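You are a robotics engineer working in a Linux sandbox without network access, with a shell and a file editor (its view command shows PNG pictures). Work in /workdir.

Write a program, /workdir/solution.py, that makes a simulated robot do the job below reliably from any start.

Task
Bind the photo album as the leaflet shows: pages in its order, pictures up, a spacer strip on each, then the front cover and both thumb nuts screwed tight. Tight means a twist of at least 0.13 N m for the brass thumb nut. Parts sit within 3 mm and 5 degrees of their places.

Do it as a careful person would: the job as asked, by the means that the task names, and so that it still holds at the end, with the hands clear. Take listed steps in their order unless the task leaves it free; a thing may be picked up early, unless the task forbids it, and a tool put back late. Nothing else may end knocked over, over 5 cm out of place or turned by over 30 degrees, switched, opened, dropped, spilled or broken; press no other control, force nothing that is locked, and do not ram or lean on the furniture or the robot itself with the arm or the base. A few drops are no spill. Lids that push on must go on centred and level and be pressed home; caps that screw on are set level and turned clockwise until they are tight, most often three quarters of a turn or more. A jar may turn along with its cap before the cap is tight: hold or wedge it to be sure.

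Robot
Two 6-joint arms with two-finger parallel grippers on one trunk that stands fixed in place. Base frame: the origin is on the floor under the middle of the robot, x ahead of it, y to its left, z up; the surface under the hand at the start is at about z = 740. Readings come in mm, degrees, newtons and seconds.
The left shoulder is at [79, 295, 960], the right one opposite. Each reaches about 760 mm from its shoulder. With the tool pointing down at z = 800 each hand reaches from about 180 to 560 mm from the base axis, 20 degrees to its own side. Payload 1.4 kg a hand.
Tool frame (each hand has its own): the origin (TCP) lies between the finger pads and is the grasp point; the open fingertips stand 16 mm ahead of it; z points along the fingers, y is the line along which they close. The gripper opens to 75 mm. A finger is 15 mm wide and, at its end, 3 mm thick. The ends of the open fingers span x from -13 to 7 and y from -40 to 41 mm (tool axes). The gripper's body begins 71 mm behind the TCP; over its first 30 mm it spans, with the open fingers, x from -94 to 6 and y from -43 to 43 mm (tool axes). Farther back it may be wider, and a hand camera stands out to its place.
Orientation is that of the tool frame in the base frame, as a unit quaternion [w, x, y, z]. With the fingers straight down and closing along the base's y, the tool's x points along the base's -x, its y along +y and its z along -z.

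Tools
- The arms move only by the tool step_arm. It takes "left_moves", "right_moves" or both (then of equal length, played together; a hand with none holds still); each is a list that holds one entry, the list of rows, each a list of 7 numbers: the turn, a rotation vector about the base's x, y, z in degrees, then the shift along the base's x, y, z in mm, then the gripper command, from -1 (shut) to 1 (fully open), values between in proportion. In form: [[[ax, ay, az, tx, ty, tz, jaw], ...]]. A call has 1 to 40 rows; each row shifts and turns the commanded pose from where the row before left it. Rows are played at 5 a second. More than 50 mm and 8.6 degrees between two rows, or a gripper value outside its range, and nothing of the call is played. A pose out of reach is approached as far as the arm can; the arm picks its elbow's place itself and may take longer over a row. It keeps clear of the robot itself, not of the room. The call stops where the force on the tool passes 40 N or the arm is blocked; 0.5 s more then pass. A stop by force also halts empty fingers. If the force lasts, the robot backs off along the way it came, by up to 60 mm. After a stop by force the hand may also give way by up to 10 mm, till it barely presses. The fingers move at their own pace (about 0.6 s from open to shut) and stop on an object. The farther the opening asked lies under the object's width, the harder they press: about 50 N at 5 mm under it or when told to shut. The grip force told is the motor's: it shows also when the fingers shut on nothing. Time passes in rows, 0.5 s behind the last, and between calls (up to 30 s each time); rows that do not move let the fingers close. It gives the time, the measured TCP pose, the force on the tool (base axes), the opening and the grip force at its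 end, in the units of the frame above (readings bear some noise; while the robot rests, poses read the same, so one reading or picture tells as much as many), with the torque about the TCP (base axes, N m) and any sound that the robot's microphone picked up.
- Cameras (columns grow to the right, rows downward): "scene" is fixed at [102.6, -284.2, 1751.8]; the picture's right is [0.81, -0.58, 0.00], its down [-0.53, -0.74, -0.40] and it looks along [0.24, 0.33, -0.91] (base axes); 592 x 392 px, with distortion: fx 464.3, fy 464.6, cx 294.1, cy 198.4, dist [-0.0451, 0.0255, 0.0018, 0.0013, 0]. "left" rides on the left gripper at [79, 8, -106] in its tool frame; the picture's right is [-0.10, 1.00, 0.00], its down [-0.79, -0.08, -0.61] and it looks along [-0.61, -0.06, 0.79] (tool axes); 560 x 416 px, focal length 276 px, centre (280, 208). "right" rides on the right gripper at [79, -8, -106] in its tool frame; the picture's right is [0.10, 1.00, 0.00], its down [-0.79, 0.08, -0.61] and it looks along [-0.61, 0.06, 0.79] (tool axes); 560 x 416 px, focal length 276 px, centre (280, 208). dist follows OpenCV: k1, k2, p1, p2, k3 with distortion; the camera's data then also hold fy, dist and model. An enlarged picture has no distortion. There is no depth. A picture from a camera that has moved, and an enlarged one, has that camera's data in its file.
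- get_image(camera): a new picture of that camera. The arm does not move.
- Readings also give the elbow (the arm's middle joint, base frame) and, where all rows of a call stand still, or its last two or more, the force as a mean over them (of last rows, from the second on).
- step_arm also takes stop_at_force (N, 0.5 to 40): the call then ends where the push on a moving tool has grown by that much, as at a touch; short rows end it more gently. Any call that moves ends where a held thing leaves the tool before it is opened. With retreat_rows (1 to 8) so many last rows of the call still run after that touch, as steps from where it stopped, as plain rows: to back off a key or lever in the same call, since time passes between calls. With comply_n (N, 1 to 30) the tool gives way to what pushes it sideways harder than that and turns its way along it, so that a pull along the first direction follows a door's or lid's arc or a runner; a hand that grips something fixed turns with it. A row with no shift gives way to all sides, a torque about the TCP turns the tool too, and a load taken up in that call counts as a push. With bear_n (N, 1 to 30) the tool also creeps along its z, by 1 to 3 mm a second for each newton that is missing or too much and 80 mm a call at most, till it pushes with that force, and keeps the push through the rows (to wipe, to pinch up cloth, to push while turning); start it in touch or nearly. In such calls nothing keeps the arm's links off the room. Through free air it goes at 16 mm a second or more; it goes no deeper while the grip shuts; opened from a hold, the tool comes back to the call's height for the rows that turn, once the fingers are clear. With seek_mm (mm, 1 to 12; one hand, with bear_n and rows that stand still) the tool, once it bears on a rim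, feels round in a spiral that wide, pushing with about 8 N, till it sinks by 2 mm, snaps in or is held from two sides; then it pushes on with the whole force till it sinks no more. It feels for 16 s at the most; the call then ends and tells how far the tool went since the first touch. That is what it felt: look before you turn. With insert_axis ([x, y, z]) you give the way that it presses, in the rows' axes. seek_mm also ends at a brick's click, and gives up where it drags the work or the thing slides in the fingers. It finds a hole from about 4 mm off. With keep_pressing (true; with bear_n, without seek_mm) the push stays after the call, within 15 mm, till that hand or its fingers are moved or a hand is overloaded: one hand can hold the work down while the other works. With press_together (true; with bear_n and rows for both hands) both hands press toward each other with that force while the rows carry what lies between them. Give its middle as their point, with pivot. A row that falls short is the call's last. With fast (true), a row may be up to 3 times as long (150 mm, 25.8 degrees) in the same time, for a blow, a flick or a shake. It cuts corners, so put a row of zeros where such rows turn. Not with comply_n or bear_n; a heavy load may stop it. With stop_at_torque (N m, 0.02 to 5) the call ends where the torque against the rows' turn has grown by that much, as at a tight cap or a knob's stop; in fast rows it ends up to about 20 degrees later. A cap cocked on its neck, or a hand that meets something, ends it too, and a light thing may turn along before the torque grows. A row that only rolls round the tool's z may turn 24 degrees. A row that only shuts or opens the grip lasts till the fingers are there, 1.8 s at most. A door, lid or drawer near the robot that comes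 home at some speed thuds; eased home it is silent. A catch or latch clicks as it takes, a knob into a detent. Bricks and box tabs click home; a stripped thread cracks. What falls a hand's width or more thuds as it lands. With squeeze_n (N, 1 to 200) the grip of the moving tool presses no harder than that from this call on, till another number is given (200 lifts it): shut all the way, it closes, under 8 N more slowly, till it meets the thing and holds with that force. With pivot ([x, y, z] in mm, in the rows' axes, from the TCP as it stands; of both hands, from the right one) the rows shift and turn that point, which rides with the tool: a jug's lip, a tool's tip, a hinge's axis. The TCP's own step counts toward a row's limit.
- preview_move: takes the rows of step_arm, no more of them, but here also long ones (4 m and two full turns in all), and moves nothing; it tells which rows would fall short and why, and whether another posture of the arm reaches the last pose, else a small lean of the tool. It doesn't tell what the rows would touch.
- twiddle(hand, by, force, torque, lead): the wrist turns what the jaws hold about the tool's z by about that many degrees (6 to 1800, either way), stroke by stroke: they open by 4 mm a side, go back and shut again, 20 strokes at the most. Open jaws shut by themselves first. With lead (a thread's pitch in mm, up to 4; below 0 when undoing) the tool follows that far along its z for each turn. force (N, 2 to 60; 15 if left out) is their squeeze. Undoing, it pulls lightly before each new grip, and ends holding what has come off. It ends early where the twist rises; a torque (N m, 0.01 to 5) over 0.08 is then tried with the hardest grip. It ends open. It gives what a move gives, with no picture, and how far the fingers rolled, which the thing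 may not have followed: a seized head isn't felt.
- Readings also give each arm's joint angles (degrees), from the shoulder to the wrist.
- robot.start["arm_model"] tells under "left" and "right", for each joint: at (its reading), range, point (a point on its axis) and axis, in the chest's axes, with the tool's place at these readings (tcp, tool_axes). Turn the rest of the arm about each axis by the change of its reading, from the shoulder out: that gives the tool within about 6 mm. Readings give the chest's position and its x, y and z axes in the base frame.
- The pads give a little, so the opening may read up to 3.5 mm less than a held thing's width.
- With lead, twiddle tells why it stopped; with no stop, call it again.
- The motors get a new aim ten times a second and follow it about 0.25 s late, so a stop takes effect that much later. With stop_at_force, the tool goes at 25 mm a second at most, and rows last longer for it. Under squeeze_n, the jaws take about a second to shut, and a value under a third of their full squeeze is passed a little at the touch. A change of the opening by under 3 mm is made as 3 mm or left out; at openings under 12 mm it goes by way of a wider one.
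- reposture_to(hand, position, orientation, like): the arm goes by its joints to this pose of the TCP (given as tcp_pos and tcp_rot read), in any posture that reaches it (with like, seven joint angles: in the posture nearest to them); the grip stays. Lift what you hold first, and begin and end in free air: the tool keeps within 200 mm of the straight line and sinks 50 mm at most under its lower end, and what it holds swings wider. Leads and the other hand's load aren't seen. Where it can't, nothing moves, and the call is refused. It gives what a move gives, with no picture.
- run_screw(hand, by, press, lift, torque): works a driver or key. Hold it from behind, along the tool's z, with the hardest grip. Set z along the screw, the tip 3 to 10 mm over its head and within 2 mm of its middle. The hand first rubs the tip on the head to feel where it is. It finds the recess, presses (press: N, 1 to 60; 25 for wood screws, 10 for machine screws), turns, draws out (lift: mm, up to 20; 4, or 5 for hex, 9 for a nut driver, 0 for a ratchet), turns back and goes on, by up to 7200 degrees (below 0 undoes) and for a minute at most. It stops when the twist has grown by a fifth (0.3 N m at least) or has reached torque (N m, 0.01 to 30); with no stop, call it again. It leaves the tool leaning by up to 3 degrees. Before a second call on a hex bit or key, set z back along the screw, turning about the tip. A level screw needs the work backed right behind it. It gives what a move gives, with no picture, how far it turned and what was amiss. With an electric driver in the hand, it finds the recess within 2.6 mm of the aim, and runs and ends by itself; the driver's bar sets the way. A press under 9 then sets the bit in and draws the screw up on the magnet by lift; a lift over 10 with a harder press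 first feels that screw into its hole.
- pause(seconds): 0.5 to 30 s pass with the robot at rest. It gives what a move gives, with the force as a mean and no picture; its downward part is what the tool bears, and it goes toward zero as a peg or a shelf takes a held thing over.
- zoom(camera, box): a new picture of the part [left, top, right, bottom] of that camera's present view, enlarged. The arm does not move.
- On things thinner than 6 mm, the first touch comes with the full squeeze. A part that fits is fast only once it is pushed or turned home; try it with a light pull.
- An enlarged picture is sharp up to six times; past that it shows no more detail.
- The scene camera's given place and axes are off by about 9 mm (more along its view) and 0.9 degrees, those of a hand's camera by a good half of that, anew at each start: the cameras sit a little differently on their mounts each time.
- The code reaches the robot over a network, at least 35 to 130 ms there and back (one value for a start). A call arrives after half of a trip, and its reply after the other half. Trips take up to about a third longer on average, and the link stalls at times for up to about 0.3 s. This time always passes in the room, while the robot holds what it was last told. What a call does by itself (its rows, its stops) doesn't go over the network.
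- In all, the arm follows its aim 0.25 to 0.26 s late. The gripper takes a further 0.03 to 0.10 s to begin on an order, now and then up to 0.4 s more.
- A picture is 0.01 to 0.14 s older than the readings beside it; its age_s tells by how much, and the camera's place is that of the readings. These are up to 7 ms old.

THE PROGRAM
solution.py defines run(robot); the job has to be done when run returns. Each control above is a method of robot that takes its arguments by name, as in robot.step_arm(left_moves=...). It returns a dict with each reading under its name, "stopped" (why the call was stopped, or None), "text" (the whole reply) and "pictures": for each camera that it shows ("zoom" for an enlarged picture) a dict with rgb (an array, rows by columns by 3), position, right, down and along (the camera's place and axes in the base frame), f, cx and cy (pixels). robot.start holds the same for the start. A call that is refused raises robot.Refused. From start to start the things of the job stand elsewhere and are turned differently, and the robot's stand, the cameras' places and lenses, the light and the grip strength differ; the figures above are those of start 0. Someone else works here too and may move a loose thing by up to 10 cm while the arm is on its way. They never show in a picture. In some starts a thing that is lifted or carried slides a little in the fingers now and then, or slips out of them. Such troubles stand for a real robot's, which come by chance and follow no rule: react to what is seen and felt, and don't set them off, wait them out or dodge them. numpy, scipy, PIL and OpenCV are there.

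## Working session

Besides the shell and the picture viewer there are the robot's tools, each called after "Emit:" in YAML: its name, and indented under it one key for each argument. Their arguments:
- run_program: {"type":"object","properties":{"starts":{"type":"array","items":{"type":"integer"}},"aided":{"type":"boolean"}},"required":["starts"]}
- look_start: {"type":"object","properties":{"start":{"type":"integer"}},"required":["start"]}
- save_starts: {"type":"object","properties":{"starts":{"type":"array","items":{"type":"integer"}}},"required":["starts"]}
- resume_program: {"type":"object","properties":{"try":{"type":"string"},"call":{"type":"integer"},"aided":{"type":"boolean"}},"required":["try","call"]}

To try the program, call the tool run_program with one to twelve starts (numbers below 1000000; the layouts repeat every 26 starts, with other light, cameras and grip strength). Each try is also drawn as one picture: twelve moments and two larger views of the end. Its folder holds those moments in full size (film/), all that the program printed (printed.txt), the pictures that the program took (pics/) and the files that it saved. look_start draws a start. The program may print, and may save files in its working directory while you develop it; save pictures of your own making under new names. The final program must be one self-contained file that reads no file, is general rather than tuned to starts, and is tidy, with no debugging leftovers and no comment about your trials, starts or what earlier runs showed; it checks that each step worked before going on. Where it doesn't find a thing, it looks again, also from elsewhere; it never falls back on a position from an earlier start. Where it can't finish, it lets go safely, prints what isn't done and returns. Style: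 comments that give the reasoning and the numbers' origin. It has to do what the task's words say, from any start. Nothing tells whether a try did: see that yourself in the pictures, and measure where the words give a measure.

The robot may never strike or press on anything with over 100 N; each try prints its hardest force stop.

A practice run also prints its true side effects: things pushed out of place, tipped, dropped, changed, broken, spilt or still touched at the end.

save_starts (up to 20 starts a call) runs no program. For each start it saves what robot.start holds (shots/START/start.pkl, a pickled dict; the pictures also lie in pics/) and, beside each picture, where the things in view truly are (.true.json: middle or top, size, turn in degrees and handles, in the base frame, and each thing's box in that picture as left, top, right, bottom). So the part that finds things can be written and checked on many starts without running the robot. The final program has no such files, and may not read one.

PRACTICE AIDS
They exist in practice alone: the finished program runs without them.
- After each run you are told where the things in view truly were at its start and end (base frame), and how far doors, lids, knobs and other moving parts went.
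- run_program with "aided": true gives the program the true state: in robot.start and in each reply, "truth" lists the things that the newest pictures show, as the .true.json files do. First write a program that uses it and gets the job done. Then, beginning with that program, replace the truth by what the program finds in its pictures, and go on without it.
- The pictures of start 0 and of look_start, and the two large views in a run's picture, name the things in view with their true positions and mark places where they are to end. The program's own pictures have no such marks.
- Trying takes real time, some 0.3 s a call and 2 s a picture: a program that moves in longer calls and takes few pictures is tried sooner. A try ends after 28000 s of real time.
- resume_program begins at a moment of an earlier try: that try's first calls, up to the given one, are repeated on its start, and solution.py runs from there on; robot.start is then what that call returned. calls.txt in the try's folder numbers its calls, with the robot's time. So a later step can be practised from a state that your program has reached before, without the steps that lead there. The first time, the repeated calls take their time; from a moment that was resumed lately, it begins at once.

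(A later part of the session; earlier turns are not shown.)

```bash
cd /workdir; cat src/d_arm.py src/e_find.py src/f_rig.py
```

```text
# ---------------------------------------------------------------- the arms
# The readings are off by up to two centimetres, mostly through a constant error in each
# joint. Every picture of the board tells where a hand truly is, and the arm's model is
# fitted to all of those. Postures in this program are true joint angles.

JOINTS = [0, 1, 3, 4, 5, 6]         # the third of the seven told joints is fixed
FRICTION = np.array([0.18, 0.6, 0.45, 0.3, 0.33, 0.35])     # degrees a moving joint trails by
LINK_WEIGHTS = np.array([14.4, 9.6, 4.6, 3.9, 6.9])         # N, upper arm to hand, estimated
FLEX = np.array([0, 0.1, 0.1, 0.7, 0.7, 0.7])               # degrees of sag for each N m

# What the model may be off by: its base, the joints' zeros, their flex, the camera's mount.
MODEL_SPREAD = np.array([[15, 15, 15, 0.3, 0.3, 1.5], [1.5, 1.5, 1.5, 3, 3, 3],
                         [0, 0.1, 0.1, 0.4, 0.4, 0.5], [4, 4, 4, 0.5, 0.5, 0.5]])
FINGERTIPS = np.array([[5.9, -39, 14.4], [5.9, 39, 14.4]])  # as the hand's camera sees them, open


class Arm:
    def __init__(self, start, side):
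        model = start["arm_model"][side]
        chest = from_axes(start["chest position"], start["chest axes"])
        self.side = side
        self.zero, self.limits = np.array(model["at"])[JOINTS], np.array(model["range"])[JOINTS].T
        self.points = apply(chest, np.array(model["point"])[JOINTS])
        self.axes = unit(np.array(model["axis"])[JOINTS] @ chest[:3, :3].T)
        self.tool_at_zero = chest @ from_axes(model["tcp"], model["tool_axes"])
        self.twists = np.zeros((6, 4, 4))
        self.twists[:, :3, :3] = np.cross(np.eye(3), self.axes[:, None])
        self.twists[:, :3, 3] = np.cross(self.points, self.axes)
        self.lens = start["pictures"][side]
        self.errors, self.fixes, self.tip_pixels = np.zeros((4, 6)), [], None
        self.light = 0.0                # sum of its camera's pictures with open fingers
        self.stand = np.eye(4)          # the robot's base in the board's frame
        self.read(start)
        self.told_mount = inv(self.reading) @ told_place(self.lens)
        self.update()
        self.command, self.jaw = self.reading, 75.0     # as last commanded
        self.aim = self.posture         # the posture that this command is meant to give
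        self.heading = np.zeros(6)      # the way each joint went last
        self.droop = np.zeros(6)        # reading less command, friction apart
        self.load, self.load_in_hand = None, None

    def read(self, reply):
        w, x, y, z = reply[self.side + "_tcp_rot"]
        self.reading = pose(reply[self.side + "_tcp_pos"], Rotation.from_quat([x, y, z, w]).as_matrix())
        self.angles = np.array(reply[self.side + "_joint angles"])[JOINTS]
        self.opening = reply[self.side + "_opening"]
        self.force = np.array(reply[self.side + "_force"])
        self.torque = np.array(reply[self.side + "_torque"])

    def update(self):
        self.base = self.stand @ pose(self.points[0]) @ motion(self.errors[0]) @ pose(-self.points[0])
        self.mount = self.told_mount @ motion(self.errors[3])

    def links(self, q):
        """How each link has moved from the told posture, in the robot's frame."""
        a = np.radians(q - self.zero)[..., None, None]
        M = np.eye(4) + np.sin(a) * self.twists + (1 - np.cos(a)) * (self.twists @ self.twists)
        for j in range(1, 6):
            M[..., j, :, :] = M[..., j - 1, :, :] @ M[..., j, :, :]
        return M

    def joints(self, M):
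        R = M[..., :3, :3]
        return (R @ self.points[..., None])[..., 0] + M[..., :3, 3], (R @ self.axes[..., None])[..., 0]

    def slack(self, q):
        """True less read joint angles."""
        M = self.links(q)
        points, axes = self.joints(M)
        palm = (M[..., 5:, :, :] @ self.tool_at_zero @ [-40, 0, -90, 1])[..., :3]
        middles = np.concatenate([(points[..., 1:5, :] + points[..., 2:, :]) / 2, palm], -2)
        levers = np.cross(middles[..., None, :, :] - points[..., None, :], [0, 0, -1e-3])
        carried = np.triu(np.ones((6, 5)), -1) * LINK_WEIGHTS
        torque = np.einsum("...jla,...ja,jl->...j", levers, axes, carried)
        return self.errors[1] + (FLEX + self.errors[2]) * torque

    @property
    def posture(self):
        return self.angles + self.slack(self.angles)

    def tool(self, q=None):
        """The true pose of the tool in the board's frame."""
        return self.base @ self.links(self.posture if q is None else q)[..., 5, :, :] @ self.tool_at_zero

    def order(self, q, heading):
        """The pose to command so that joints which go this way come to the posture q."""
        angles = q - self.slack(q - self.errors[1]) + FRICTION * heading - self.droop
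        return self.links(angles)[..., 5, :, :] @ self.tool_at_zero

    def solve(self, T, seed=None):
        """Postures for tool poses, and the degrees left to the joints' ends (< 0: no reach)."""
        goal = inv(self.base) @ T
        if seed is None:                # elbow up, turned toward the goal
            d = goal[..., :3, 3] - self.points[0]
            seed = np.zeros(T.shape[:-2] + (6,)) + (0, 35, 75, 45, 90, 0)
            seed[..., 0] = np.degrees(np.arctan2(d[..., 1], d[..., 0])) * self.axes[0, 2]
        q = np.zeros(T.shape[:-2] + (6,)) + seed
        # The elbow is straight at 14 degrees and the wrist locks up at its ends: stay off both.
        low, high = self.limits + self.errors[1] + [[0, 0, 20, 0, 4, 0], [0, 0, 0, 0, -4, 0]]
        for _ in range(30):
            M = self.links(q)
            points, axes = self.joints(M)
            tool = M[..., 5, :, :] @ self.tool_at_zero
            miss = gap(goal, tool) * (1, 1, 1, 3, 3, 3)
            if norm(miss).max() < 0.01:
                break
            J = np.concatenate([np.radians(np.cross(axes, tool[..., None, :3, 3] - points)), 3 * axes], -1)
            step = np.linalg.solve(J @ np.swapaxes(J, -1, -2) + 0.003 * np.eye(6), J @ miss[..., None])[..., 0]
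            q = np.clip(q + step / np.maximum(1, abs(step).max(-1, keepdims=True) / 20), low, high)
        return q, np.where(norm(miss) < 0.3, np.minimum(q - low, high - q).min(-1), -1.0)

    def learn(self, camera):
        """Fit the model anew, with one more true place of the hand's camera."""
        self.fixes = [fix for fix in self.fixes if abs(fix[0] - self.angles).max() > 2][-60:]
        self.fixes.append((self.angles, camera))
        angles, places = (np.array(part) for part in zip(*self.fixes))

        def misfit(x):
            self.errors = x.reshape(4, 6) * MODEL_SPREAD
            self.update()
            miss = gap(places, self.tool(angles + self.slack(angles)) @ self.mount)
            miss = (miss / (1, 1, 1, 0.2, 0.2, 0.2)).ravel()    # the gears' play, mm and degrees
            if self.tip_pixels is not None:
                tips = Picture(self.lens, View(self.mount)).project(FINGERTIPS)
                miss = np.r_[miss, (tips - self.tip_pixels).ravel() / 0.7]
            return np.r_[x, miss / (1 + (miss / 3) ** 2) ** 0.25]   # wild ones count for less

        misfit(least_squares(misfit, (self.errors / np.maximum(MODEL_SPREAD, 1e-9)).ravel(),
                             method="lm", ftol=1e-4).x)
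        self.aim = self.posture

    def balls(self, q, opening=None):
        """Middles and radii of balls that fill the arm and its load at the postures q."""
        M = self.base @ self.links(q)
        points, axes = self.joints(M)
        tool = M[..., 5, :, :] @ self.tool_at_zero
        hand = hand_balls(self.opening if opening is None else opening)
        if self.load is not None:
            load = body_balls(self.load)
            hand = np.vstack([hand, np.c_[apply(self.load_in_hand, load[:, :3]), load[:, 3]]])
        wrist = (tool @ [-44, 0, -167, 1])[..., :3]
        shoulder, elbow, cuff = (points[..., j, :] for j in (1, 2, 3))
        limb = [(wrist, 38), (wrist + 22 * axes[..., 4, :], 36), ((wrist + cuff) / 2, 42), (cuff, 48)]
        for t in (0.2, 0.4, 0.6, 0.8, 1):
            limb += [(cuff + t * (elbow - cuff), 55), (shoulder + t * (elbow - shoulder), 50)]
        middles = np.stack([middle for middle, _ in limb], -2)
        fingers = hand[:, :3] @ np.swapaxes(tool[..., :3, :3], -1, -2) + tool[..., None, :3, 3]
        return np.concatenate([middles, fingers], -2), np.r_[[r for _, r in limb], hand[:, 3]]


def told_place(data):
    return from_axes(data["position"], [data["right"], data["down"], data["along"]])


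def hand_balls(opening):
    """Rows of x, y, z and radius: wrist, camera with its stalk, rail and fingers."""
    rows = [(-44, 0, z, 31) for z in (-100, -120, -140)]
    rows += [(85, 0, -113, 24), (55, 0, -113, 16), (30, 0, -113, 16), (2, 0, -105, 22), (-80, 0, -95, 22)]
    rows += [(x, y, -73, 16) for x in (-83, -57, -31, -5) for y in (-33, -11, 11, 33)]
    for side in (-1, 1):
        rows += [(x, side * (opening / 2 + y), z, r) for x, y, z, r in (
            (2, 1.5, 13, 3.5), (-4, 1.5, 13, 3.5), (0, 2, 5, 5), (-10, 2, 4, 5), (-1, 3, -7, 7),
            (-17, 3, -8, 7), (-4, 4, -23, 10), (-26, 4, -23, 10), (-7, 9, -40, 13), (-27, 9, -40, 13),
            (-47, 9, -42, 13), (-9, 18, -56, 15), (-32, 18, -56, 15), (-54, 18, -56, 15), (-74, 18, -58, 15))]
    return np.array(rows, float)


def body_balls(body):
    """Balls of the body's thickness, at most 20 mm apart, over its first piece."""
    low, high = body.spans()[0]
    r = (high[2] - low[2]) / 2
    X = corners(*(np.linspace(low[k] + r, high[k] - r, int((high[k] - low[k]) / 20) + 2) for k in (0, 1)),
                [low[2] + r])
    return np.c_[X, np.full(len(X), r)]


# ---------------------------------------------------------------- finding things without a guess

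def find_fingertips(arm):
    """Pixels of the open fingertips: over several views only the fingers stay dark."""
    tips = []
    for u, v in Picture(arm.lens, View(arm.told_mount)).project(FINGERTIPS).astype(int):
        patch = cv2.resize(arm.light[v - 35:v + 45, u - 45:u + 45], None, fx=4, fy=4,
                           interpolation=cv2.INTER_CUBIC)
        dark = patch < 0.55 * np.percentile(patch, 2) + 0.45 * np.median(patch)
        finger = blobs(dark, 1)[0]
        end = finger[finger[:, 1] < finger[:, 1].min() + 14]
        tips.append((end.mean(0) - 1.5) / 4 + (u - 45, v - 35))
    return np.array(tips)


def blobs(mask, least):
    """The pixels (column, row) of a mask's connected patches, largest first."""
    _, labels, stats, _ = cv2.connectedComponentsWithStats(mask.astype(np.uint8))
    areas = stats[:, cv2.CC_STAT_AREA]
    return [np.argwhere(labels == k)[:, ::-1] for k in np.argsort(-areas) if k and areas[k] >= least]


def rectangle(X):
    """Middle, short side, long side and the long side's heading of the rectangle round X."""
    middle, (a, b), angle = cv2.minAreaRect(X[:, :2].astype(np.float32))
    return np.array(middle), min(a, b), max(a, b), angle + 90 * (b > a)


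def guess_boards(picture):
    """Poses that the board may have, going by blue patches of the back cover's size."""
    hue = tone(cv2.GaussianBlur(picture.rgb, (0, 0), 1))[..., 2]
    for limit in (-0.9, -0.5):
        for blob in blobs(hue < limit, 400):
            middle, short, long, heading = rectangle(picture.on_level(blob, JIG_Z + 3))
            if abs(short - 106) < 14 and abs(long - 150) < 16:
                yield from (shift(*middle) @ turn(z=heading + way) for way in (-90, 90))


def guess_places(picture, part, level, area, scene, cast_of_light):
    """Poses, best first, at which a part may be lying flat on this level within the area.

    The picture is redrawn from above at 2 mm a cell. Cells count for the part where they
    are more like it than like what is known to be there; the part's shape is slid over them.
    """
    low, high = area.min(0), area.max(0)
    cells = np.stack(np.meshgrid(np.arange(low[0], high[0], 2.0), np.arange(low[1], high[1], 2.0),
                                 level + part.thickness, indexing="ij"), -1)[:, :, 0]
    u = picture.project(cells)
    shown = picture.shows(u)
    columns, rows = u[shown].round().astype(int).T
    seen = tone(cv2.GaussianBlur(picture.rgb, (0, 0), 0.8)[rows, columns]) - cast_of_light
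    known = cast([b for b in scene if b is not part], picture.view.T[:3, 3], picture.rays(u[shown]))[1]
    looks = tone([COLOURS[part.colour]] + [GLARE] * (part.colour == "brass"))

    def unlike(a, b):       # shade may darken a thing a lot, but little brightens it
        d = a - b
        return np.hypot(norm(d[..., 1:]), np.where(d[..., 0] > 0, 1.5, 0.6) * d[..., 0])

    votes = np.zeros(shown.shape, np.float32)
    votes[shown] = np.clip(4 * (unlike(seen, known) - unlike(seen[:, None], looks).min(1)), 0, 1)
    span = part.spans()[0]
    middle, half = span.mean(0), np.ptp(span, axis=0)[:2] / 2
    n = int(norm(half) / 2) + 4
    around = 2.0 * np.moveaxis(np.mgrid[-n:n + 1, -n:n + 1], 0, -1)
    headings, scores = [0] if part.rods else range(0, 180, 5), []
    for heading in headings:
        beyond = norm(around) - half[0] if part.rods else (abs(around @ turn(z=heading)[:2, :2]) - half).max(-1)
        inside, rim = beyond < 0, (beyond > 2) & (beyond < 8)
        scores.append(cv2.filter2D(votes, -1, inside / inside.sum() - rim / rim.sum(), borderType=cv2.BORDER_CONSTANT))
    score, which = np.max(scores, 0), np.argmax(scores, 0)
    for _ in range(10):
        at = np.unravel_index(score.argmax(), score.shape)
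        if score[at] < 0.3:
            return
        yield shift(*cells[at][:2], level) @ turn(z=headings[which[at]]) @ shift(*-middle[:2])
        score[(abs((cells - cells[at])[..., :2] @ turn(z=headings[which[at]])[:2, :2]) < 1.6 * half).all(-1)] = 0


# ---------------------------------------------------------------- looking and moving

LEVERS = np.array([8, 8, 6, 4, 3, 2])       # about how many mm a degree of each joint moves the hand
CREEP = 1.5     # mm a row at which the soft joints no longer overshoot

# Where the hands have no business: the table, the leaflet behind the board, what stands
# on the table beside it, and (in the robot's frame) its trunk and the room far to the sides.
KEEP_OUT = (Body("surroundings", np.eye(4)).box((-900, 900), (-900, 900), (0, TABLE_Z))
            .box((190, 900), (-900, 900), (0, 900)).box((250, 900), (-900, 900), (0, 1500))
            .box((-900, 900), (-900, -450), (0, 840)).box((-900, 900), (360, 900), (0, 800)))


class Trouble(Exception):
    """A step cannot go on as planned."""


class Path:
    """Rows for one arm, built from postures."""

    def __init__(self, arm):
        self.arm, self.rows = arm, []
        self.aim, self.heading, self.command, self.jaw = arm.aim, arm.heading, arm.command, arm.jaw

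    def row(self, command):
        step = gap(command, self.command)
        parts = int(max(norm(step[:3]) / 49, norm(step[3:]) / 8.5)) + 1     # a row's limits
        # The robot keeps 0.1 mm and 0.01 degrees of a row; the rest goes into the next one.
        way, spin = (step[:3] / parts).round(1), (step[3:] / parts).round(2)
        self.rows += [[*spin.tolist(), *way.tolist(), self.jaw / 37.5 - 1]] * parts
        self.command = pose(self.command[:3, 3] + parts * way, turn(*parts * spin) @ self.command)

    def to(self, q, pace=35, heading=None):
        """Go by the joints, `pace` mm a row, each joint commanded ahead by its friction."""
        change = q - self.aim
        if heading is None:
            heading = np.where(abs(change) > 0.1, np.sign(change), self.heading)
        count = int(max(norm(change * LEVERS) / pace, norm(change) / 7.5)) + 1
        for command in self.arm.order(np.linspace(self.aim, q, count + 1)[1:], heading):
            self.row(command)
        self.aim, self.heading = q, heading
        return self

    def line(self, T, pace=15, heading=None):
        """Take the tool to the pose T along a straight line."""
        start = self.arm.tool(self.aim)
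        way = gap(T, start)
        for part in np.linspace(0, 1, int(norm(way) / 12) + 2)[1:]:
            step = pose(start[:3, 3] + part * way[:3], turn(*part * way[3:]) @ start)
            self.to(self.arm.solve(step, self.aim)[0], pace, heading)
        return self

    def along(self, way, pace=15, heading=None):
        return self.line(pose(way) @ self.arm.tool(self.aim), pace, heading)

    def run_up(self, q, way):
        """Come to q with every joint already moving as it will to go on by `way`.

        Friction and the gears' play then lie on the same side each time, so the hand lands
        within half a millimetre of its last landing and goes on without a sideways jump.
        """
        change = q - self.arm.solve(pose(-np.asarray(way)) @ self.arm.tool(q), q)[0]
        heading = np.where(change > -0.15, 1, -1)
        back = q - heading * np.maximum(abs(change), 0.5 + 2 * FRICTION)
        return self.to(back, 15).rest(1).to((back + q) / 2, 4, heading).to(q, CREEP, heading).rest(1)

    def grip(self, opening):
        self.jaw = float(opening)
        return self.rest(1)

    def rest(self, rows):
        for _ in range(rows):
            self.row(self.command)
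        return self


class Rig:
    """The robot with what it knows of the table."""

    def __init__(self, robot):
        self.robot = robot
        self.left, self.right = self.arms = [Arm(robot.start, side) for side in ("left", "right")]
        self.overhead = View(told_place(robot.start["pictures"]["scene"]))
        self.board, self.album = make_board(), make_album()
        self.scene = [self.board, self.album]
        self.trunk = Body("trunk", np.eye(4)).box((-300, 100), (-150, 150), (0, 1600))
        self.trunk.box((-300, 900), (620, 900), (0, 1600)).box((-300, 900), (-900, -700), (0, 1600))

    def other(self, arm):
        return self.left if arm is self.right else self.right

    def in_view(self):
        """All that can hide something; a thing in a hand is put where that hand has it."""
        loads = [arm.load for arm in self.arms if arm.load is not None]
        return self.scene + loads

    # -------- pictures

    def shoot(self, arm, view, points=None, margin=3, other_view=None):
        """A picture from an arm's camera (None: the scene's), enlarged round the points."""
        camera = arm.side if arm else "scene"
        whole = Picture(self.robot.start["pictures"][camera], view)
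        middle, half = whole.size / 2, whole.size / 2
        if points is not None:
            u = np.clip(whole.project(points), 0, whole.size)
            half = half * np.clip((np.ptp(u, axis=0) / whole.size).max(), 1 / 6, 1)
            middle = np.clip((u.min(0) + u.max(0)) / 2, half, whole.size - half)
        if arm and points is None:
            data = self.robot.get_image(camera=camera)["pictures"][camera]
        else:                   # enlarged pictures, even of the whole view, have no distortion
            box = [float(edge) for edge in (*(middle - half), *(middle + half))]
            data = self.robot.zoom(camera=camera, box=box)["pictures"]["zoom"]
        picture = Picture(data, view)
        for each in self.arms:
            own = view if each is arm else other_view
            tool = each.tool() if own is None else own.T @ inv(each.mount)
            picture.hide([apply(tool, X) for X in hand_shape(each.opening)],
                         margin if own is None or each.tip_pixels is None else 1)
            if each is not arm:
                cube = corners(*[(-0.7, 0.7)] * 3)
                picture.hide([c + r * cube for c, r in zip(*each.balls(each.posture)) if r > 20], 0)
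        return picture

    def fix(self, arm):
        """Find a hand's true place from a wide picture of the board, and return the picture."""
        expected = arm.tool() @ arm.mount
        picture = self.shoot(arm, View(expected), margin=6)
        known = len(arm.fixes) > 2
        if arm.opening > 74.5:
            arm.light = arm.light + picture.rgb.max(-1).astype(np.float32)
            arm.tip_pixels = find_fingertips(arm) if known else None
        near, far = (3, 3, 3, 0.7, 0.7, 0.7), (8, 8, 8, 3, 3, 3)
        guesses = [(expected, near)] if known else [
            (inv(board) @ expected, far) for board in guess_boards(picture) if abs(heading_of(board)) < 15]
        for picture.view.T, spread in guesses + [(expected, far)]:
            if fit([picture], [self.board, self.album], [Freedom(picture.view, spread)], self.in_view())[0] > 0.6:
                arm.learn(picture.view.T)
                return picture
        picture.view.T = expected
        return picture

    # -------- room to move

    def room(self, arm, q, ignore=(), opening=None, others=None):
        """The least distance from the arm at the postures q to anything else."""
        middles, radii = arm.balls(np.atleast_2d(q), opening)
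        X, r = middles.reshape(-1, 3), np.tile(radii, len(middles))
        least = np.full(len(X), 60.0)
        for body in [KEEP_OUT, self.trunk] + [b for b in self.scene if b not in ignore]:
            spans, Y = np.array(body.spans()), apply(inv(body.T), X)
            near = np.flatnonzero(norm(Y - np.clip(Y, spans.min((0, 1)), spans.max((0, 1)))) - r < least)
            Y = Y[near, None]
            least[near] = np.minimum(least[near], norm(Y - np.clip(Y, spans[:, 0], spans[:, 1])).min(1) - r[near])
        other = self.other(arm)
        for posture in [other.posture] if others is None else others:
            Y, s = other.balls(posture)
            least = np.minimum(least, (cdist(X, Y) - s).min(1) - r)
        return least.reshape(len(middles), -1).min(1)

    def route(self, arm, goal, margin):
        """Postures that lead to the goal: straight if that is free, else by one or two more."""
        ends = np.array([arm.aim, goal])
        tight = self.room(arm, ends)

        def length(a, b):
            return norm((a - b) * LEVERS)

        def free(a, b):
            q = np.linspace(a, b, int(length(a, b) / 15) + 2)
            # Close to its ends a way need not have more room than they have.
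            needed = np.minimum(margin, (tight - 1 + 0.05 * length(q[:, None], ends)).min(1))
            return all((self.room(arm, q[k::3]) >= needed[k::3]).all() for k in range(min(3, len(q))))

        if free(*ends):
            return [goal]
        rng = np.random.default_rng(0)
        for _ in range(4):
            seeds = ends[0] + np.clip(rng.uniform(-0.3, 1.3, (150, 1)), 0, 1) * (ends[1] - ends[0])
            tools = arm.tool(seeds)
            for T in tools:
                T[:3, :3] = (turn(*rng.normal(0, 14, 3)) @ T)[:3, :3]
                T[:3, 3] += rng.uniform((-110, -50, 0), (20, 50, 200))
            q, reach = arm.solve(tools, seeds)
            q = q[reach > 1]
            q = q[self.room(arm, q) > margin + 5]
            q = q[np.argsort(length(q[:, None], ends).sum(1))[:50]]
            first, last = ([via for via in q if free(end, via)] for end in ends)
            pairs = sorted(itertools.product(first, last),
                           key=lambda p: length(ends[0], p[0]) + length(*p) + length(p[1], goal))
            for a, b in pairs[:100]:
                if free(a, b):
                    return [a, b, goal]
        raise Trouble(f"no free way for the {arm.side} arm")

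    def viewpoint(self, arm, points, direction, distance, others=None, margin=25):
        """A posture whose camera has the points in clear view from about that direction."""
        rng, count, target = np.random.default_rng(0), 1500, points.mean(0)
        lens = Picture(arm.lens, View(np.eye(4)))
        back = unit(unit(direction) + rng.normal(0, 0.3, (count, 3)) * rng.uniform(0, 1, (count, 1)))
        far = distance * rng.uniform(1, 1.4, count)
        # The fingers fill the picture from row 160 down, so the target goes above them.
        ahead = lens.rays(rng.uniform((130, 55), (430, 125), (count, 2)))

        def triad(a, b):
            b = unit(np.cross(a, b))
            return np.stack([a, b, np.cross(a, b)], -1)

        cameras = np.tile(np.eye(4), (count, 1, 1))
        cameras[:, :3, :3] = triad(-back, rng.normal(size=(count, 3))) @ np.swapaxes(triad(ahead, (1, 0, 0)), 1, 2)
        cameras[:, :3, 3] = target + far[:, None] * back
        x = (points - cameras[:, None, :3, 3]) @ cameras[:, :3, :3]
        u = lens.f * x[..., :2] / x[..., 2:] + lens.centre
        unseen = ((u < 12) | (u > (548, 160))).any(-1)
        other = self.other(arm)
        middles, radii = other.balls(other.posture if others is None else others[0])
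        sight = unit(cameras[:, None, :3, 3] - points)
        for middle, r in zip(middles[radii > 6], radii[radii > 6]):
            depth = np.maximum(0, (sight * (middle - points)).sum(-1))
            unseen |= norm(middle - points) ** 2 - depth ** 2 < r * r
        q, reach = arm.solve(cameras @ inv(arm.mount))
        cost = (3 * unseen.mean(1) + 2 * norm(back - unit(direction)) + far / distance
                + norm((q - arm.aim) * LEVERS) / 2000)
        order = [k for k in np.argsort(cost) if reach[k] > 3]
        for batch in np.array_split(order, len(order) // 40 + 1) if order else ():
            roomy = self.room(arm, q[batch], opening=75, others=others and others + [other.posture]) > margin
            if roomy.any():
                return q[batch[roomy.argmax()]]
        raise Trouble(f"no place for the {arm.side} camera to look from")

    # -------- moves

    def play(self, path, **options):
        """Play a path's rows. Returns why the robot stopped short, or None."""
        arm = path.arm
        for first in range(0, len(path.rows), 40):
            rows = path.rows[first:first + 40]
            reply = self.robot.step_arm(**{arm.side + "_moves": [rows]}, **options)
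            self.take(reply)
            if reply["stopped"]:
                arm.command, arm.aim = arm.reading, arm.posture
                return reply["stopped"]
        arm.command, arm.aim, arm.heading, arm.jaw = path.command, path.aim, path.heading, path.jaw
        return None

    def take(self, reply):
        for arm in self.arms:
            arm.read(reply)
            if arm.load is not None:
                arm.load.T = arm.tool() @ arm.load_in_hand

    def do(self, path, **options):
        stopped = self.play(path, **options)
        if stopped:
            raise Trouble(f"the {path.arm.side} arm stopped: {stopped}")

    def travel(self, arm, goal, margin=15, way=None):
        """Go to a posture through free air; with `way`, end in a run-up for going on so."""
        path = Path(arm)
        before = goal if way is None else arm.solve(pose(-np.asarray(way)) @ arm.tool(goal), goal)[0]
        for q in self.route(arm, before, margin):
            path.to(q, 35 if arm.load else 50)
        self.do(path.rest(2) if way is None else path.run_up(goal, way))
        if way is not None:
            lag = np.clip(arm.posture - goal, -1, 1)
            arm.droop, arm.aim = arm.droop + lag, goal + lag

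    def look(self, arm, points, direction, distance, others=None, margin=25):
        """Take an empty hand to where it sees the points, and return its wide picture."""
        self.travel(arm, self.viewpoint(arm, points, direction, distance, others, margin), margin - 8)
        if arm.jaw < 75:
            self.do(Path(arm).grip(75))
        return self.fix(arm)
```

```bash
cd /workdir; cat src/g_survey.py src/h_job.py src/i_nuts.py; cat dev/lib.py dev/harness.py dev/dry.py; cat solution.py
```

```text
# ---------------------------------------------------------------- taking stock

JIG = corners((-60, 60), (-80, 80), [JIG_Z])
RACKS = corners((-150, 90), (-335, -195), [850])
BOARD = corners((-260, 200), (-430, 400), [MAT_Z])
TRAY = corners((-165, 70), (70, 270), [RAIL_Z])


class Survey(Rig):
    def find_board(self):
        """Find the board with the scene camera; if need be, move the hands out of its sight."""
        told = self.overhead.T
        for aside in (None, (250, 500, 1000), (200, 380, 1100)):
            for arm, side in zip(self.arms, (1, -1)) if aside else ():
                self.do(Path(arm).to(arm.solve(pose(np.multiply(aside, (1, side, 1)), DOWN))[0]).rest(2))
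            picture = self.shoot(None, View(told), margin=10)
            for board in list(guess_boards(picture)):
                picture.view.T = inv(board) @ told
                freedoms = [Freedom(picture.view, (5, 5, 8, 1, 1, 2), self.album.T)]
                if fit([picture], self.scene, freedoms, self.scene)[0] > 0.55:
                    self.overhead.T = picture.view.T
                    board = told @ inv(picture.view.T) @ shift(z=JIG_Z)
                    self.trunk.T = inv(shift(*board[:2, 3]) @ turn(z=heading_of(board)))
                    for arm in self.arms:
                        arm.stand = self.trunk.T
                        arm.update()
                    return
        raise Trouble("the board with the back cover is not to be seen")

    def take_stock(self):
        self.find_board()
        self.sheets = [make_sheet("pink", shift(x, y, 762) @ turn(x=-91.5) @ shift(z=-1)) for x, y in SLOTS]
        self.scene += self.sheets
        # Views from unlike sides, the first ones from far off while the arms are still unknown.
        tours = ((self.left, [(JIG, (-0.5, 0.4, 1)), (TRAY, (-0.6, 0, 1)), (JIG, (0, 0.8, 1)),
                              (TRAY, (-0.2, -0.3, 1)), (JIG, (-1, 0.2, 0.8)), (TRAY, (-0.2, 0.3, 1))]),
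                 (self.right, [(JIG, (-0.4, -0.5, 1)), (JIG, (-1, -0.3, 0.9)), (JIG, (0.2, -0.6, 1)),
                               (RACKS, (-0.3, 0.5, 1)), (RACKS, (-0.6, 0, 1)), (RACKS, (-0.2, -0.5, 1))]))
        pictures = []
        for arm, tour in tours:
            for points, direction in tour:
                pictures.append(self.look(arm, points, direction, 300, margin=35 if len(arm.fixes) > 2 else 55))
        self.name_sheets(pictures)
        self.spacers, self.nuts = [], []
        for picture in pictures[5:0:-2]:
            self.spacers += self.spot(picture, make_spacer, RAIL_Z, BOARD, 5 - len(self.spacers))
            self.nuts += self.spot(picture, make_nut, MAT_Z, BOARD, 2 - len(self.nuts))

    def spot(self, picture, make, level, area, count):
        """Add to the scene up to `count` parts of a kind that the picture shows on this level."""
        mat = self.tone_at([picture], corners(range(-175, 120, 12), range(-370, 285, 12), [MAT_Z]))
        light = 0 if mat is None else mat - tone(COLOURS["mat"])
        found = []
        for T in guess_places(picture, make(np.eye(4)), level, area, self.in_view(), light) if count else ():
            part = make(T)
            share = fit([picture], [part], [Freedom(part, (2, 2, 0.2, 0.2, 0.2, 2))], self.in_view())[0]
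            print("spot", part.name, part.T[:3, 3], round(heading_of(part.T)), round(share, 2))
            if share > 0.6:
                found.append(part)
                self.scene.append(part)
                if len(found) == count:
                    break
        return found

    def tone_at(self, pictures, points):
        """The typical tone that the pictures have at these points where nothing hides them."""
        found = []
        for picture in pictures:
            eye, u = picture.view.T[:3, 3], picture.project(points)
            depth = cast(self.in_view(), eye, unit(points - eye))[0]
            columns, rows = u[picture.shows(u) & (depth > norm(points - eye) - 0.5)].round().astype(int).T
            found.append(tone(picture.rgb[rows, columns]))
        found = np.vstack(found)
        return np.median(found, 0) if len(found) > 5 else None

    def name_sheets(self, pictures):
        """Tell the sheets in the racks apart by the colour of their backs."""
        back = corners(range(-40, 41, 10), range(-130, -60, 10), [0])
        seen = np.array([self.tone_at(pictures, apply(sheet.T, back)) for sheet in self.sheets])
        names = PAGE_COLOURS + ("navy",)
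        unlike = cdist(seen[:, 1:], tone([COLOURS[name] for name in names])[:, 1:], "sqeuclidean")
        print(seen[:, 1:].ravel())
        self.scene = [body for body in self.scene if body not in self.sheets]
        self.sheets = {names[k]: make_sheet(names[k], self.sheets[slot].T)
                       for slot, k in zip(*linear_sum_assignment(unlike))}
        self.scene += self.sheets.values()
        for sheet in self.sheets.values():
            fit(pictures[:-4:-1], [sheet], [Freedom(sheet, (2, 0.3, 0.3, 2, 0.5, 0.2))], self.scene)


# ---------------------------------------------------------------- stacking

SPINE = np.vstack([corners((-66, 66), (30, 88), (780, 832)),        # the space round the posts
                   corners((-45, -33, 33, 45), (58, 70), [828])])
DESCENT = (0, 0, -12)


class Stacker(Survey):
    def __init__(self, robot):
        super().__init__(robot)
        self.stack = []

    def seat(self):
        """Where the next part belongs."""
        return self.album.T @ shift(z=sum(part.thickness for part in self.stack))

    def reach(self, arm, T, seed=None):
        q, spare = arm.solve(T, seed)
        if spare < 0:
            raise Trouble(f"a place is out of the {arm.side} arm's reach")
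        return q

    def lift(self, arm, part, error, squeeze, way):
        self.do(Path(arm).grip(0).rest(4), squeeze_n=squeeze)
        self.scene.remove(part)
        arm.load, arm.load_in_hand = part, inv(arm.tool()) @ error @ part.T
        self.do(Path(arm).along(way))
        print("opening", arm.opening)

    def take_sheet(self, sheet):
        arm = self.right
        grip = shift(-20, -122, 2) @ turn(x=90) @ turn(y=-22) @ DOWN
        self.travel(arm, self.reach(arm, shift(z=52) @ sheet.T @ grip), way=DESCENT)
        wide = self.fix(arm)
        fit([wide], [sheet], [Freedom(sheet, (2, 0.3, 0.3, 2, 0.5, 0.2))], self.in_view())
        error = arm.tool() @ arm.mount @ inv(wide.view.T)
        self.do(Path(arm).grip(35).line(error @ sheet.T @ grip, 10))
        self.lift(arm, sheet, error, 30, -45 * sheet.T[:3, 1])

    def take_spacer(self, spacer):
        arm = self.left
        for lean in range(10, 46, 5):
            grip = shift(z=1.5) @ turn(y=-lean) @ DOWN @ shift(3, 0, -9)
            ends = np.array([shift(z=z) @ T @ grip for T in (spacer.T, self.album.T @ shift(z=25)) for z in (0, 45)])
            if arm.solve(ends)[1].min() > 5:
                break
        self.travel(arm, self.reach(arm, shift(z=40) @ spacer.T @ grip), way=DESCENT)
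        wide = self.fix(arm)
        fit([wide], [spacer], [Freedom(spacer, (2, 2, 0.3, 0.3, 0.3, 2))], self.in_view())
        error = arm.tool() @ arm.mount @ inv(wide.view.T)
        self.do(Path(arm).grip(42).line(error @ spacer.T @ grip, 8))
        self.lift(arm, spacer, error, 15, (0, 0, 40))

    def see_load(self, arm, view, spread):
        picture = self.shoot(self.other(arm), view, SPINE + (0, 0, 5))
        part = arm.load
        return fit([picture], [part, self.board, self.album],
                   [Freedom(part, spread), Freedom(view, (0.1, 0.1, 0.1, 0.02, 0.02, 0.02))], self.in_view())[0]

    def thread(self, arm, direction, slope, depth):
        eye, part = self.other(arm), arm.load
        up = np.array([0, 0.7 * np.tan(np.radians(slope)), 1])
        on_tips = shift(z=POST_HEIGHT) @ turn(x=-slope)
        work = [self.reach(arm, pose(z * up) @ self.album.T @ on_tips @ inv(arm.load_in_hand)) for z in (0, 14, 30)]
        wide = self.look(eye, SPINE, direction, 200, work)
        view = wide.view
        fit([self.shoot(eye, view, SPINE), wide], [self.board, self.album],
            [Freedom(view, (1, 1, 1, 0.3, 0.3, 0.3)), Freedom(self.album, (0.4, 0.4, 0, 0, 0, 0.2))],
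            self.in_view(), coarse=False)
        tips = self.album.T @ on_tips
        self.travel(arm, work[1], way=-12 * up)
        T0 = part.T
        print("first", self.see_load(arm, view, (4, 4, 4, 2, 2, 2)).round(2), gap(part.T, T0), self.album.T[:3, 3])
        arm.load_in_hand = held = inv(arm.tool(arm.aim)) @ part.T
        hover = pose(5 * up) @ tips
        for attempt in range(16):
            self.do(Path(arm).run_up(self.reach(arm, hover @ inv(held), arm.aim), -12 * up))
            share = self.see_load(arm, view, (2, 2, 2, 1, 1, 1))
            arm.load_in_hand = inv(arm.tool()) @ part.T
            miss = gap(inv(hover) @ part.T, np.eye(4))
            held = held @ motion(miss * (1 if attempt == 0 or norm(miss[:3]) > 3 else 0.6))
            print("  miss", gap(part.T, hover), round(share, 2))
            holes = self.holes_of(part)
            if norm(holes - holes[:, 2:] * up).max() > 0.7 + 0.05 * attempt:
                continue
            for push in (holes[:, 2].mean() + depth, 2):
                self.do(Path(arm).along(-push * up, CREEP, arm.heading).rest(1))
                share = self.see_load(arm, view, (2, 2, 2, 1, 1, 1))
                holes = self.holes_of(part)
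                print("  down", holes.ravel(), round(share, 2), arm.force)
                if holes[:, 2].max() < -2 and norm(holes[:, :2]).max() < 1.5:
                    return view
            self.do(Path(arm).along(12 * up, 3))
        raise Trouble(f"the {part.name} does not go onto the posts")

    def holes_of(self, part):
        """Where the part's holes are from the tips of the posts."""
        holes = corners((-POST_X, POST_X), [0], [0])
        return apply(inv(self.album.T) @ part.T, holes) - holes - (0, 0, POST_HEIGHT)

    def let_go(self, arm):
        part, arm.load = arm.load, None
        part.T = self.seat()
        self.scene.append(part)
        return part

    def check(self, part, eye, view):
        seat = self.seat()
        picture = self.shoot(eye, view, SPINE)
        share = fit([picture], [part], [Freedom(part, (0.7, 0.7, 1.5, 1, 1, 0.7))], self.in_view())[0]
        print(part.name, "seated", gap(part.T, seat), round(share, 2))
        self.stack.append(part)

    def lay_sheet(self):
        arm = self.right
        view = self.thread(arm, (0, 0.6, 1), 30, 4)
        part = self.let_go(arm)
        path = Path(arm)
        for opening in range(12, 76, 9):
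            path.grip(opening).rest(1)
        tool = arm.tool(arm.aim)
        path.line(about(apply(tool, (-44, 0, -167)), turn(x=-18)) @ tool, 6).rest(2).along((0, 0, 30))
        self.do(path)
        self.check(part, self.left, view)

    def lay_spacer(self):
        arm = self.left
        view = self.thread(arm, (0, -0.9, 1), 0, 4)
        down = arm.load.T[2, 3] - self.seat()[2, 3] - 10
        self.do(Path(arm).along((0, 0, -max(down, 0)), 4, arm.heading))
        part = self.let_go(arm)
        self.do(Path(arm).grip(36).rest(2).along((0, 0, 45)).grip(75))
        self.check(part, self.right, view)


# ---------------------------------------------------------------- the thumb nuts

NUT_SPACE = corners((-17, 17), (-17, 17), (-16, 14))


def nut_grip(lean, heading):
    """The tool's pose on a nut."""
    return shift(z=NUT_HEIGHT / 2) @ turn(z=heading) @ turn(y=-lean) @ DOWN @ shift(1.5, 0, -13.5 - lean / 25)


class Binder(Stacker):
    def tip(self, x):
        return self.album.T @ shift(x, 0, POST_HEIGHT)

    def plan_strokes(self, x):
        arm, headings, best = self.left, np.arange(80, -141, -5), (0, None, None)
        for lean in range(14, 45, 6):
            q, spare = arm.solve(np.array([[self.tip(x) @ shift(z=z) @ nut_grip(lean, h) for h in headings] for z in (-11, 8)]).reshape(-1, 4, 4))
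            good = ((spare > 5) & (self.room(arm, q, self.stack + [self.album], 40, []) > 10)).reshape(2, -1).all(0)
            for blob in blobs(good[None], 2)[:1]:
                if min(len(blob), 30) > best[0] + 2:
                    best = len(blob), lean, headings[blob[:, 0]]
        count, lean, span = best
        extra = max(0, count - 37) // 2
        return lean, span[extra], span[-1 - extra]

    def take_nut(self, nut, lean):
        arm = self.left
        for heading in (-30, 0, -60, 30):
            grip = nut_grip(lean, heading)
            q, spare = arm.solve(np.array([shift(z=z) @ pose(nut.T[:3, 3]) @ grip for z in (0, 45)]))
            if spare.min() > 4:
                break
        self.travel(arm, q[1], way=DESCENT)
        wide = self.fix(arm)
        print("nut", fit([self.shoot(arm, wide.view, apply(nut.T, NUT_SPACE))], [nut], [Freedom(nut, (2, 2, 0.2, 0, 0, 0))], self.in_view()), nut.T[:3, 3])
        nut.T = pose(nut.T[:3, 3])
        error = arm.tool() @ arm.mount @ inv(wide.view.T)
        self.do(Path(arm).grip(42).line(error @ shift(z=4) @ nut.T @ grip, 5).rest(1))
        for _ in range(4):
            view = View(inv(error) @ arm.tool() @ arm.mount)
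            share = fit([self.shoot(arm, view, apply(nut.T, NUT_SPACE))], [nut], [Freedom(view, (2, 2, 2, 0, 0, 0))], self.in_view())
            miss = gap(view.T @ inv(arm.mount), nut.T @ grip)[:3]
            error = arm.tool() @ arm.mount @ inv(view.T)
            print("  grip miss", miss, share)
            if norm(miss[:2]) < 1.2 and abs(miss[2]) < 1:
                break
            self.do(Path(arm).along(-miss, CREEP).rest(1))
        nut.T = nut.T @ turn(z=heading)
        self.lift(arm, nut, error, 20, (0, 0, 45))

    def see_nut(self, nut, view, spread):
        arm = self.left
        own = View(arm.tool() @ arm.mount)
        own.T = nut.T @ inv(self.nut_in_lens)
        close = self.shoot(arm, own, apply(nut.T, NUT_SPACE * 1.5))
        side = self.shoot(self.right, view, apply(nut.T, NUT_SPACE * 1.5), other_view=own)
        return fit([side, close], [nut, self.album, self.stack[-1]],
                   [Freedom([nut, own], spread), Freedom(nut, (0.3, 0.3, 0.3, 1, 1, 0)),
                    Freedom([self.album] + self.stack, (0.1, 0.1, 0, 0, 0, 0.05))], self.in_view())
# development view of the program: all parts in one namespace
import glob as _g
for _f in sorted(_g.glob('/workdir/src/[a-z]_*.py')): exec(compile(open(_f).read(),_f,'exec'))
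import pickle,time
np.set_printoptions(precision=2,suppress=True,linewidth=170)
def overlay(pic,bodies,scene,S=1.5,mask=True):
    im=pic.rgb.copy()
    im=cv2.resize(im,None,fx=S,fy=S,interpolation=cv2.INTER_CUBIC)
    if mask:
        cs,_=cv2.findContours(cv2.resize(pic.hidden,im.shape[1::-1]),cv2.RETR_LIST,cv2.CHAIN_APPROX_NONE);cv2.drawContours(im,cs,-1,(0,200,255),1)
    if bodies:
        e=Edges(pic,bodies,scene)
        if len(e.u):
            o,w=e.candidates(3);ok=((abs(o)<1.3)&(w>0)).any(1)
            for u,k,t in zip(e.u,ok,e.telling):cv2.circle(im,tuple(np.round(((u+.5)*S-.5)*8).astype(int)),7,(0,255,0) if k else(255,0,0) if t else (255,160,160),-1,cv2.LINE_AA,3)
    return im
def sheet(ims,cols,f='/workdir/v/a.png',size=None):
    if size:ims=[cv2.resize(i,size,interpolation=cv2.INTER_AREA) for i in ims]
    h=max(i.shape[0] for i in ims);w=max(i.shape[1] for i in ims);M=np.zeros((h*-(-len(ims)//cols),w*cols,3),np.uint8)
    for k,i in enumerate(ims):M[k//cols*h:k//cols*h+i.shape[0],k%cols*w:k%cols*w+i.shape[1]]=i
    cv2.imwrite(f,M[...,::-1])
import lib,os
from lib import *
class Count:
    def __init__(s,r,n=0):s.r=r;s.n=n;s.start=r.start;s.Refused=r.Refused;s.last=None
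    def __getattr__(s,k):
        f=getattr(s.r,k)
        def g(**kw):
            s.n+=1;s.last=f(**kw);return s.last
        return g
S=dict(job=None,quiet=False,k=0)
_fit=lib.fit
def fit(pictures,bodies,freedoms,scene,*a,**kw):
    T0=[f.things[0].T for f in freedoms];r=_fit(pictures,bodies,freedoms,scene,*a,**kw);n=S['job'].robot.n;S['k']+=1
    os.makedirs('o',exist_ok=True)
    for i,p in enumerate(pictures[:2]):cv2.imwrite(f'o/{n:04d}_{S["k"]}{"ab"[i]}.jpg',overlay(p,bodies,scene)[...,::-1])
    if S.get('rec') is not None:S['rec'].append(pickle.loads(pickle.dumps((n,[(cv2.imencode('.png',p.rgb)[1],p.f,p.centre,p.view.T,cv2.imencode('.png',p.hidden)[1]) for p in pictures],bodies,scene))))
    with open('fits.txt','a') as o:print(n,S['k'],[b.name for b in bodies],r,*[gap(f.things[0].T,t) for f,t in zip(freedoms,T0)],file=o)
    return r
lib.fit=fit
def begin(robot,cls):
    S['job']=j=cls(Count(robot));return j
def snap(j,name,**extra):
    r=j.robot;j.robot=None;pickle.dump((j.__dict__,r.start,r.n,extra),open(f'{name}.pkl','wb'));j.robot=r;print('SNAP',name,r.n)
def load(robot,cls,path):
    d,st,n,extra=pickle.load(open('/workdir/runs/'+path+'.pkl','rb'));c=Count(robot,n);c.start=st;j=cls(c);j.__dict__.update(d);j.robot=c;S['job']=j;return j,extra
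def truth(j,word):
    return [(t['name'][:6],t.get('centre'),t.get('yaw'),t.get('tilt'),t.get('foot_top_z')) for t in j.robot.get_image(camera='scene')['truth'] if word in t['name']]
def keep(p,name):cv2.imwrite(f'{name}.png',p.rgb[...,::-1])

def unrec(path):
    out=[]
    for n,ps,bodies,scene in pickle.load(open('/workdir/runs/'+path+'/rec.pkl','rb')):
        P=[]
        for im,f,c,T,h in ps:
            p=Picture(dict(rgb=cv2.imdecode(im,1),f=f,cx=c[0]+.5,cy=c[1]+.5),View(T));p.hidden=cv2.imdecode(h,0);P.append(p)
        out.append((n,P,bodies,scene))
    return out
def guarded(f):
    def run(robot):
        S['rec']=[]
        import contextlib,traceback
        with open('log.txt','w') as o:
            try:
                with contextlib.redirect_stdout(o):f(robot)
            except Exception as e:traceback.print_exc(file=o);print('FAILED',repr(e))
        pickle.dump(S['rec'],open('rec.pkl','wb'))
    return run
import lib,json,sys
from lib import *
LAY=(0,3,1,4,15,19,8,5,2,21)
class Fake:
    Refused=ValueError
    def __init__(s,st):
        s.start=st;s.a={h:Arm(st,h) for h in('left','right')};s.last=dict(st);s.last['stopped']=None;s.t=0;s.n=0
    def step_arm(s,**kw):
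        s.n+=1
        for h,a in s.a.items():
            for r in kw.get(h+'_moves',[[]])[0]:
                assert norm(r[:3])<=8.6 and norm(r[3:6])<=50 and abs(r[6])<=1
                a.command=pose(a.command[:3,3]+r[3:6],turn(*r[:3])@a.command);q,m=a.solve(a.command,a.angles);s.t+=.2
                if norm(gap(a.tool(q),a.command)[:3])>3:print('  short',h,q)
                a.angles=q;a.opening=37.5*(r[6]+1)
            x,y,z,w=Rotation.from_matrix(a.command[:3,:3]).as_quat()
            s.last.update({h+'_tcp_pos':a.command[:3,3],h+'_tcp_rot':[w,x,y,z],h+'_joint angles':np.insert(a.angles,2,0),h+'_opening':max(a.opening,20.5 if h=='left' else 2.5)})
        return s.last
    def get_image(s,camera):return s.start
    def zoom(s,camera,box):return dict(pictures=dict(zoom=s.start['pictures'][camera]))
def make(s,cls):
    st=pickle.load(open(f'/workdir/shots/{s}/start.pkl','rb'));r=cls(Fake(st))
    th=json.load(open(f'/workdir/shots/{s}/pics/000_scene.true.json'))['things']
    t=[x for x in th if 'front' in x['name']][0]['centre'];A=np.array([t[0]+105,t[1]+335,0])
    for a in r.arms:a.stand=pose(-A);a.update()
    r.trunk.T=pose(-A);r.A=A;r.overhead.T=pose(-A)@r.overhead.T;r.find_board=lambda:None
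    def fix(arm):arm.fixes.append(0);arm.aim=arm.posture;return Picture(arm.lens,View(arm.tool()@arm.mount))
    r.fix=fix
    def name(p):
        r.scene=[b for b in r.scene if b not in r.sheets]
        r.sheets={c:make_sheet(c,b.T) for b,c in zip(r.sheets,('orange','pink','green','yellow','purple','navy'))};r.scene+=r.sheets.values()
    r.name_sheets=name
    def spot(p,make,level,area,count):
        P=[make(shift(*(np.array(x['centre'])-A)[:2],level)) for x in th if ('nut' if make is make_nut else 'spacer') in x['name']]
        if make is make_spacer:P=[make(shift(x,y,level)) for x,y in((20,135),(20,195),(20,255),(-115,205),(-115,260))]
        elif len(P)<2:P=[make(shift(-130,y,level)) for y in(80,140)]
        r.scene+=P[:count];return P[:count]
    r.spot=spot
    return r
lib.fit=lambda p,b,*a,**k:np.ones(len(b))
if __name__=='__main__':
    for s in LAY:
        j=make(s,Survey);t=time.time()
        try:j.take_stock()
        except Trouble as e:print(e)
        print(s,j.A,round(j.robot.t),round(time.time()-t,1))
import sys; sys.path.insert(0,'/workdir/dev')
from harness import *
@guarded
def run(robot):
    j,x=load(robot,Binder,'017_start4/navy');a=j.left
    # close views for measuring
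    for d in((0,.9,.5),(-1,.2,.5),(0,.3,1)):
        w=j.look(a,SPINE,d,175);lib.fit([w,j.shoot(a,w.view,SPINE)]+[j.shoot(a,w.view,apply(j.tip(x),NUT_SPACE*.5)) for x in(-33,33)],[j.board,j.album,j.stack[-1]],[Freedom(w.view,(1,1,1,.3,.3,.3)),Freedom(j.album,(1,1,0,0,0,.4)),Freedom(j.stack[-1],(1,1,1,.3,.3,.5))],j.in_view(),coarse=False)
        print(j.album.T[:3,3],j.stack[-1].T[:3,3])
    n=j.nuts[0]
    for d in((0,.9,.6),(1,.2,1),(-.3,0,1)):
        w=j.look(a,apply(n.T,NUT_SPACE),d,175);lib.fit([j.shoot(a,w.view,apply(n.T,NUT_SPACE)),w],[j.board,n],[Freedom(n,(1,1,0,0,0,0)),Freedom(w.view,(1,1,1,.3,.3,.3))],j.in_view())
    X=-33;lean,h0,h1=j.plan_strokes(X);print(lean,h0,h1)
    j.take_nut(n,lean)
    own=View(a.tool()@a.mount);print(lib.fit([j.shoot(a,own,apply(n.T,NUT_SPACE))],[n],[Freedom(n,(2,2,2,2,2,0))],[n]),gap(inv(n.T)@a.tool(),nut_grip(lean,0)))
    j.nut_in_lens=inv(own.T)@n.T;a.load_in_hand=a.mount@j.nut_in_lens
    work=[j.reach(a,j.tip(X)@shift(z=z)@turn(z=h)@inv(a.load_in_hand)) for z,h in[(16,h0-30)]+[(0,h) for h in np.linspace(h0,h1,6)]]
    w=j.look(j.right,apply(j.tip(X),NUT_SPACE),(0.3,-1,.6),210,work)
    j.travel(a,work[0],way=DESCENT);T0=n.T
    print(j.see_nut(n,w.view,(3,3,3,.3,.3,.3)),gap(n.T,T0))
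    snap(j,'nut',view=w.view,X=X,plan=(lean,h0,h1))
```

```bash
cd /workdir; cat runs/018_start4/log.txt; ls runs/018_start4/o | tail; cat runs/018_start4/fits.txt | tail -8; python mont.py v/a.png 2 1 $(ls runs/018_start4/o/* | tail -2); cat mont.py
```

```text
[ -1.09  62.79 785.  ] [ -1.47  66.5  808.16]
[ -1.13  63.16 785.  ] [ -1.47  67.14 808.39]
[ -1.   63.5 785. ] [ -1.33  67.29 808.64]
14 65 -120
nut [0.77] [-112.4    80.06  747.16]
  grip miss [ 2.63 -1.38  6.11] [0.96]
  grip miss [ 0.15 -0.71 -0.46] [0.96]
opening 21.1
[0.96] [-1.3  -0.06 -2.09  0.7  -0.06  0.31]
[0.95 0.68 0.34] [ 0.75  1.46 -1.2  -0.15  0.26 -0.09]
SNAP nut 415
0400_12a.jpg
0400_12b.jpg
0402_13a.jpg
0403_14a.jpg
0405_15a.jpg
0407_16a.jpg
0410_17a.jpg
0412_18a.jpg
0415_19a.jpg
0415_19b.jpg
400 12 ['board', 'thumb nut'] [0.92 0.82] [-0.4  -0.49  0.   -0.    0.   -0.  ] [-0.1  -0.48 -1.02  0.1  -0.09  0.1 ]
402 13 ['board', 'back cover'] [0.96 0.79] [ 0.34  0.04 -1.6  -0.07 -0.2   0.  ]
403 14 ['thumb nut'] [0.77] [ 0.15 -0.11  0.16 -0.   -0.   -0.  ]
405 15 ['thumb nut'] [0.96] [ 0.82  0.19 -1.13 -0.   -0.   -0.  ]
407 16 ['thumb nut'] [0.96] [ 0.52 -0.28  0.36  0.   -0.   -0.  ]
410 17 ['thumb nut'] [0.96] [ 0.48 -0.65  0.1  -0.46  0.08  0.  ]
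412 18 ['board', 'back cover'] [0.94 0.74] [ 0.39 -0.13 -0.02 -0.23 -0.16  0.31]
415 19 ['thumb nut', 'back cover', 'front cover'] [0.95 0.68 0.34] [ 0.75  1.46 -1.2  -0.15  0.26 -0.09] [ 0.75  1.46 -1.2  -0.15  0.26 -0.09] [ 0.01 -0.01  0.    0.    0.    0.  ]
import sys
from PIL import Image, ImageDraw
# usage: mont.py out cols scale files...
out,cols,sc=sys.argv[1],int(sys.argv[2]),float(sys.argv[3])
ims=[Image.open(f).convert('RGB') for f in sys.argv[4:]]
ims=[i.resize((int(i.width*sc),int(i.height*sc)),Image.LANCZOS) for i in ims]
w=max(i.width for i in ims);h=max(i.height for i in ims)
rows=(len(ims)+cols-1)//cols
M=Image.new('RGB',(w*cols,h*rows))
for k,(i,f) in enumerate(zip(ims,sys.argv[4:])):
    ImageDraw.Draw(i).text((2,2),f.split('/')[-1],fill=(0,255,0))
    M.paste(i,(k%cols*w,k//cols*h))
M.save(out)
```

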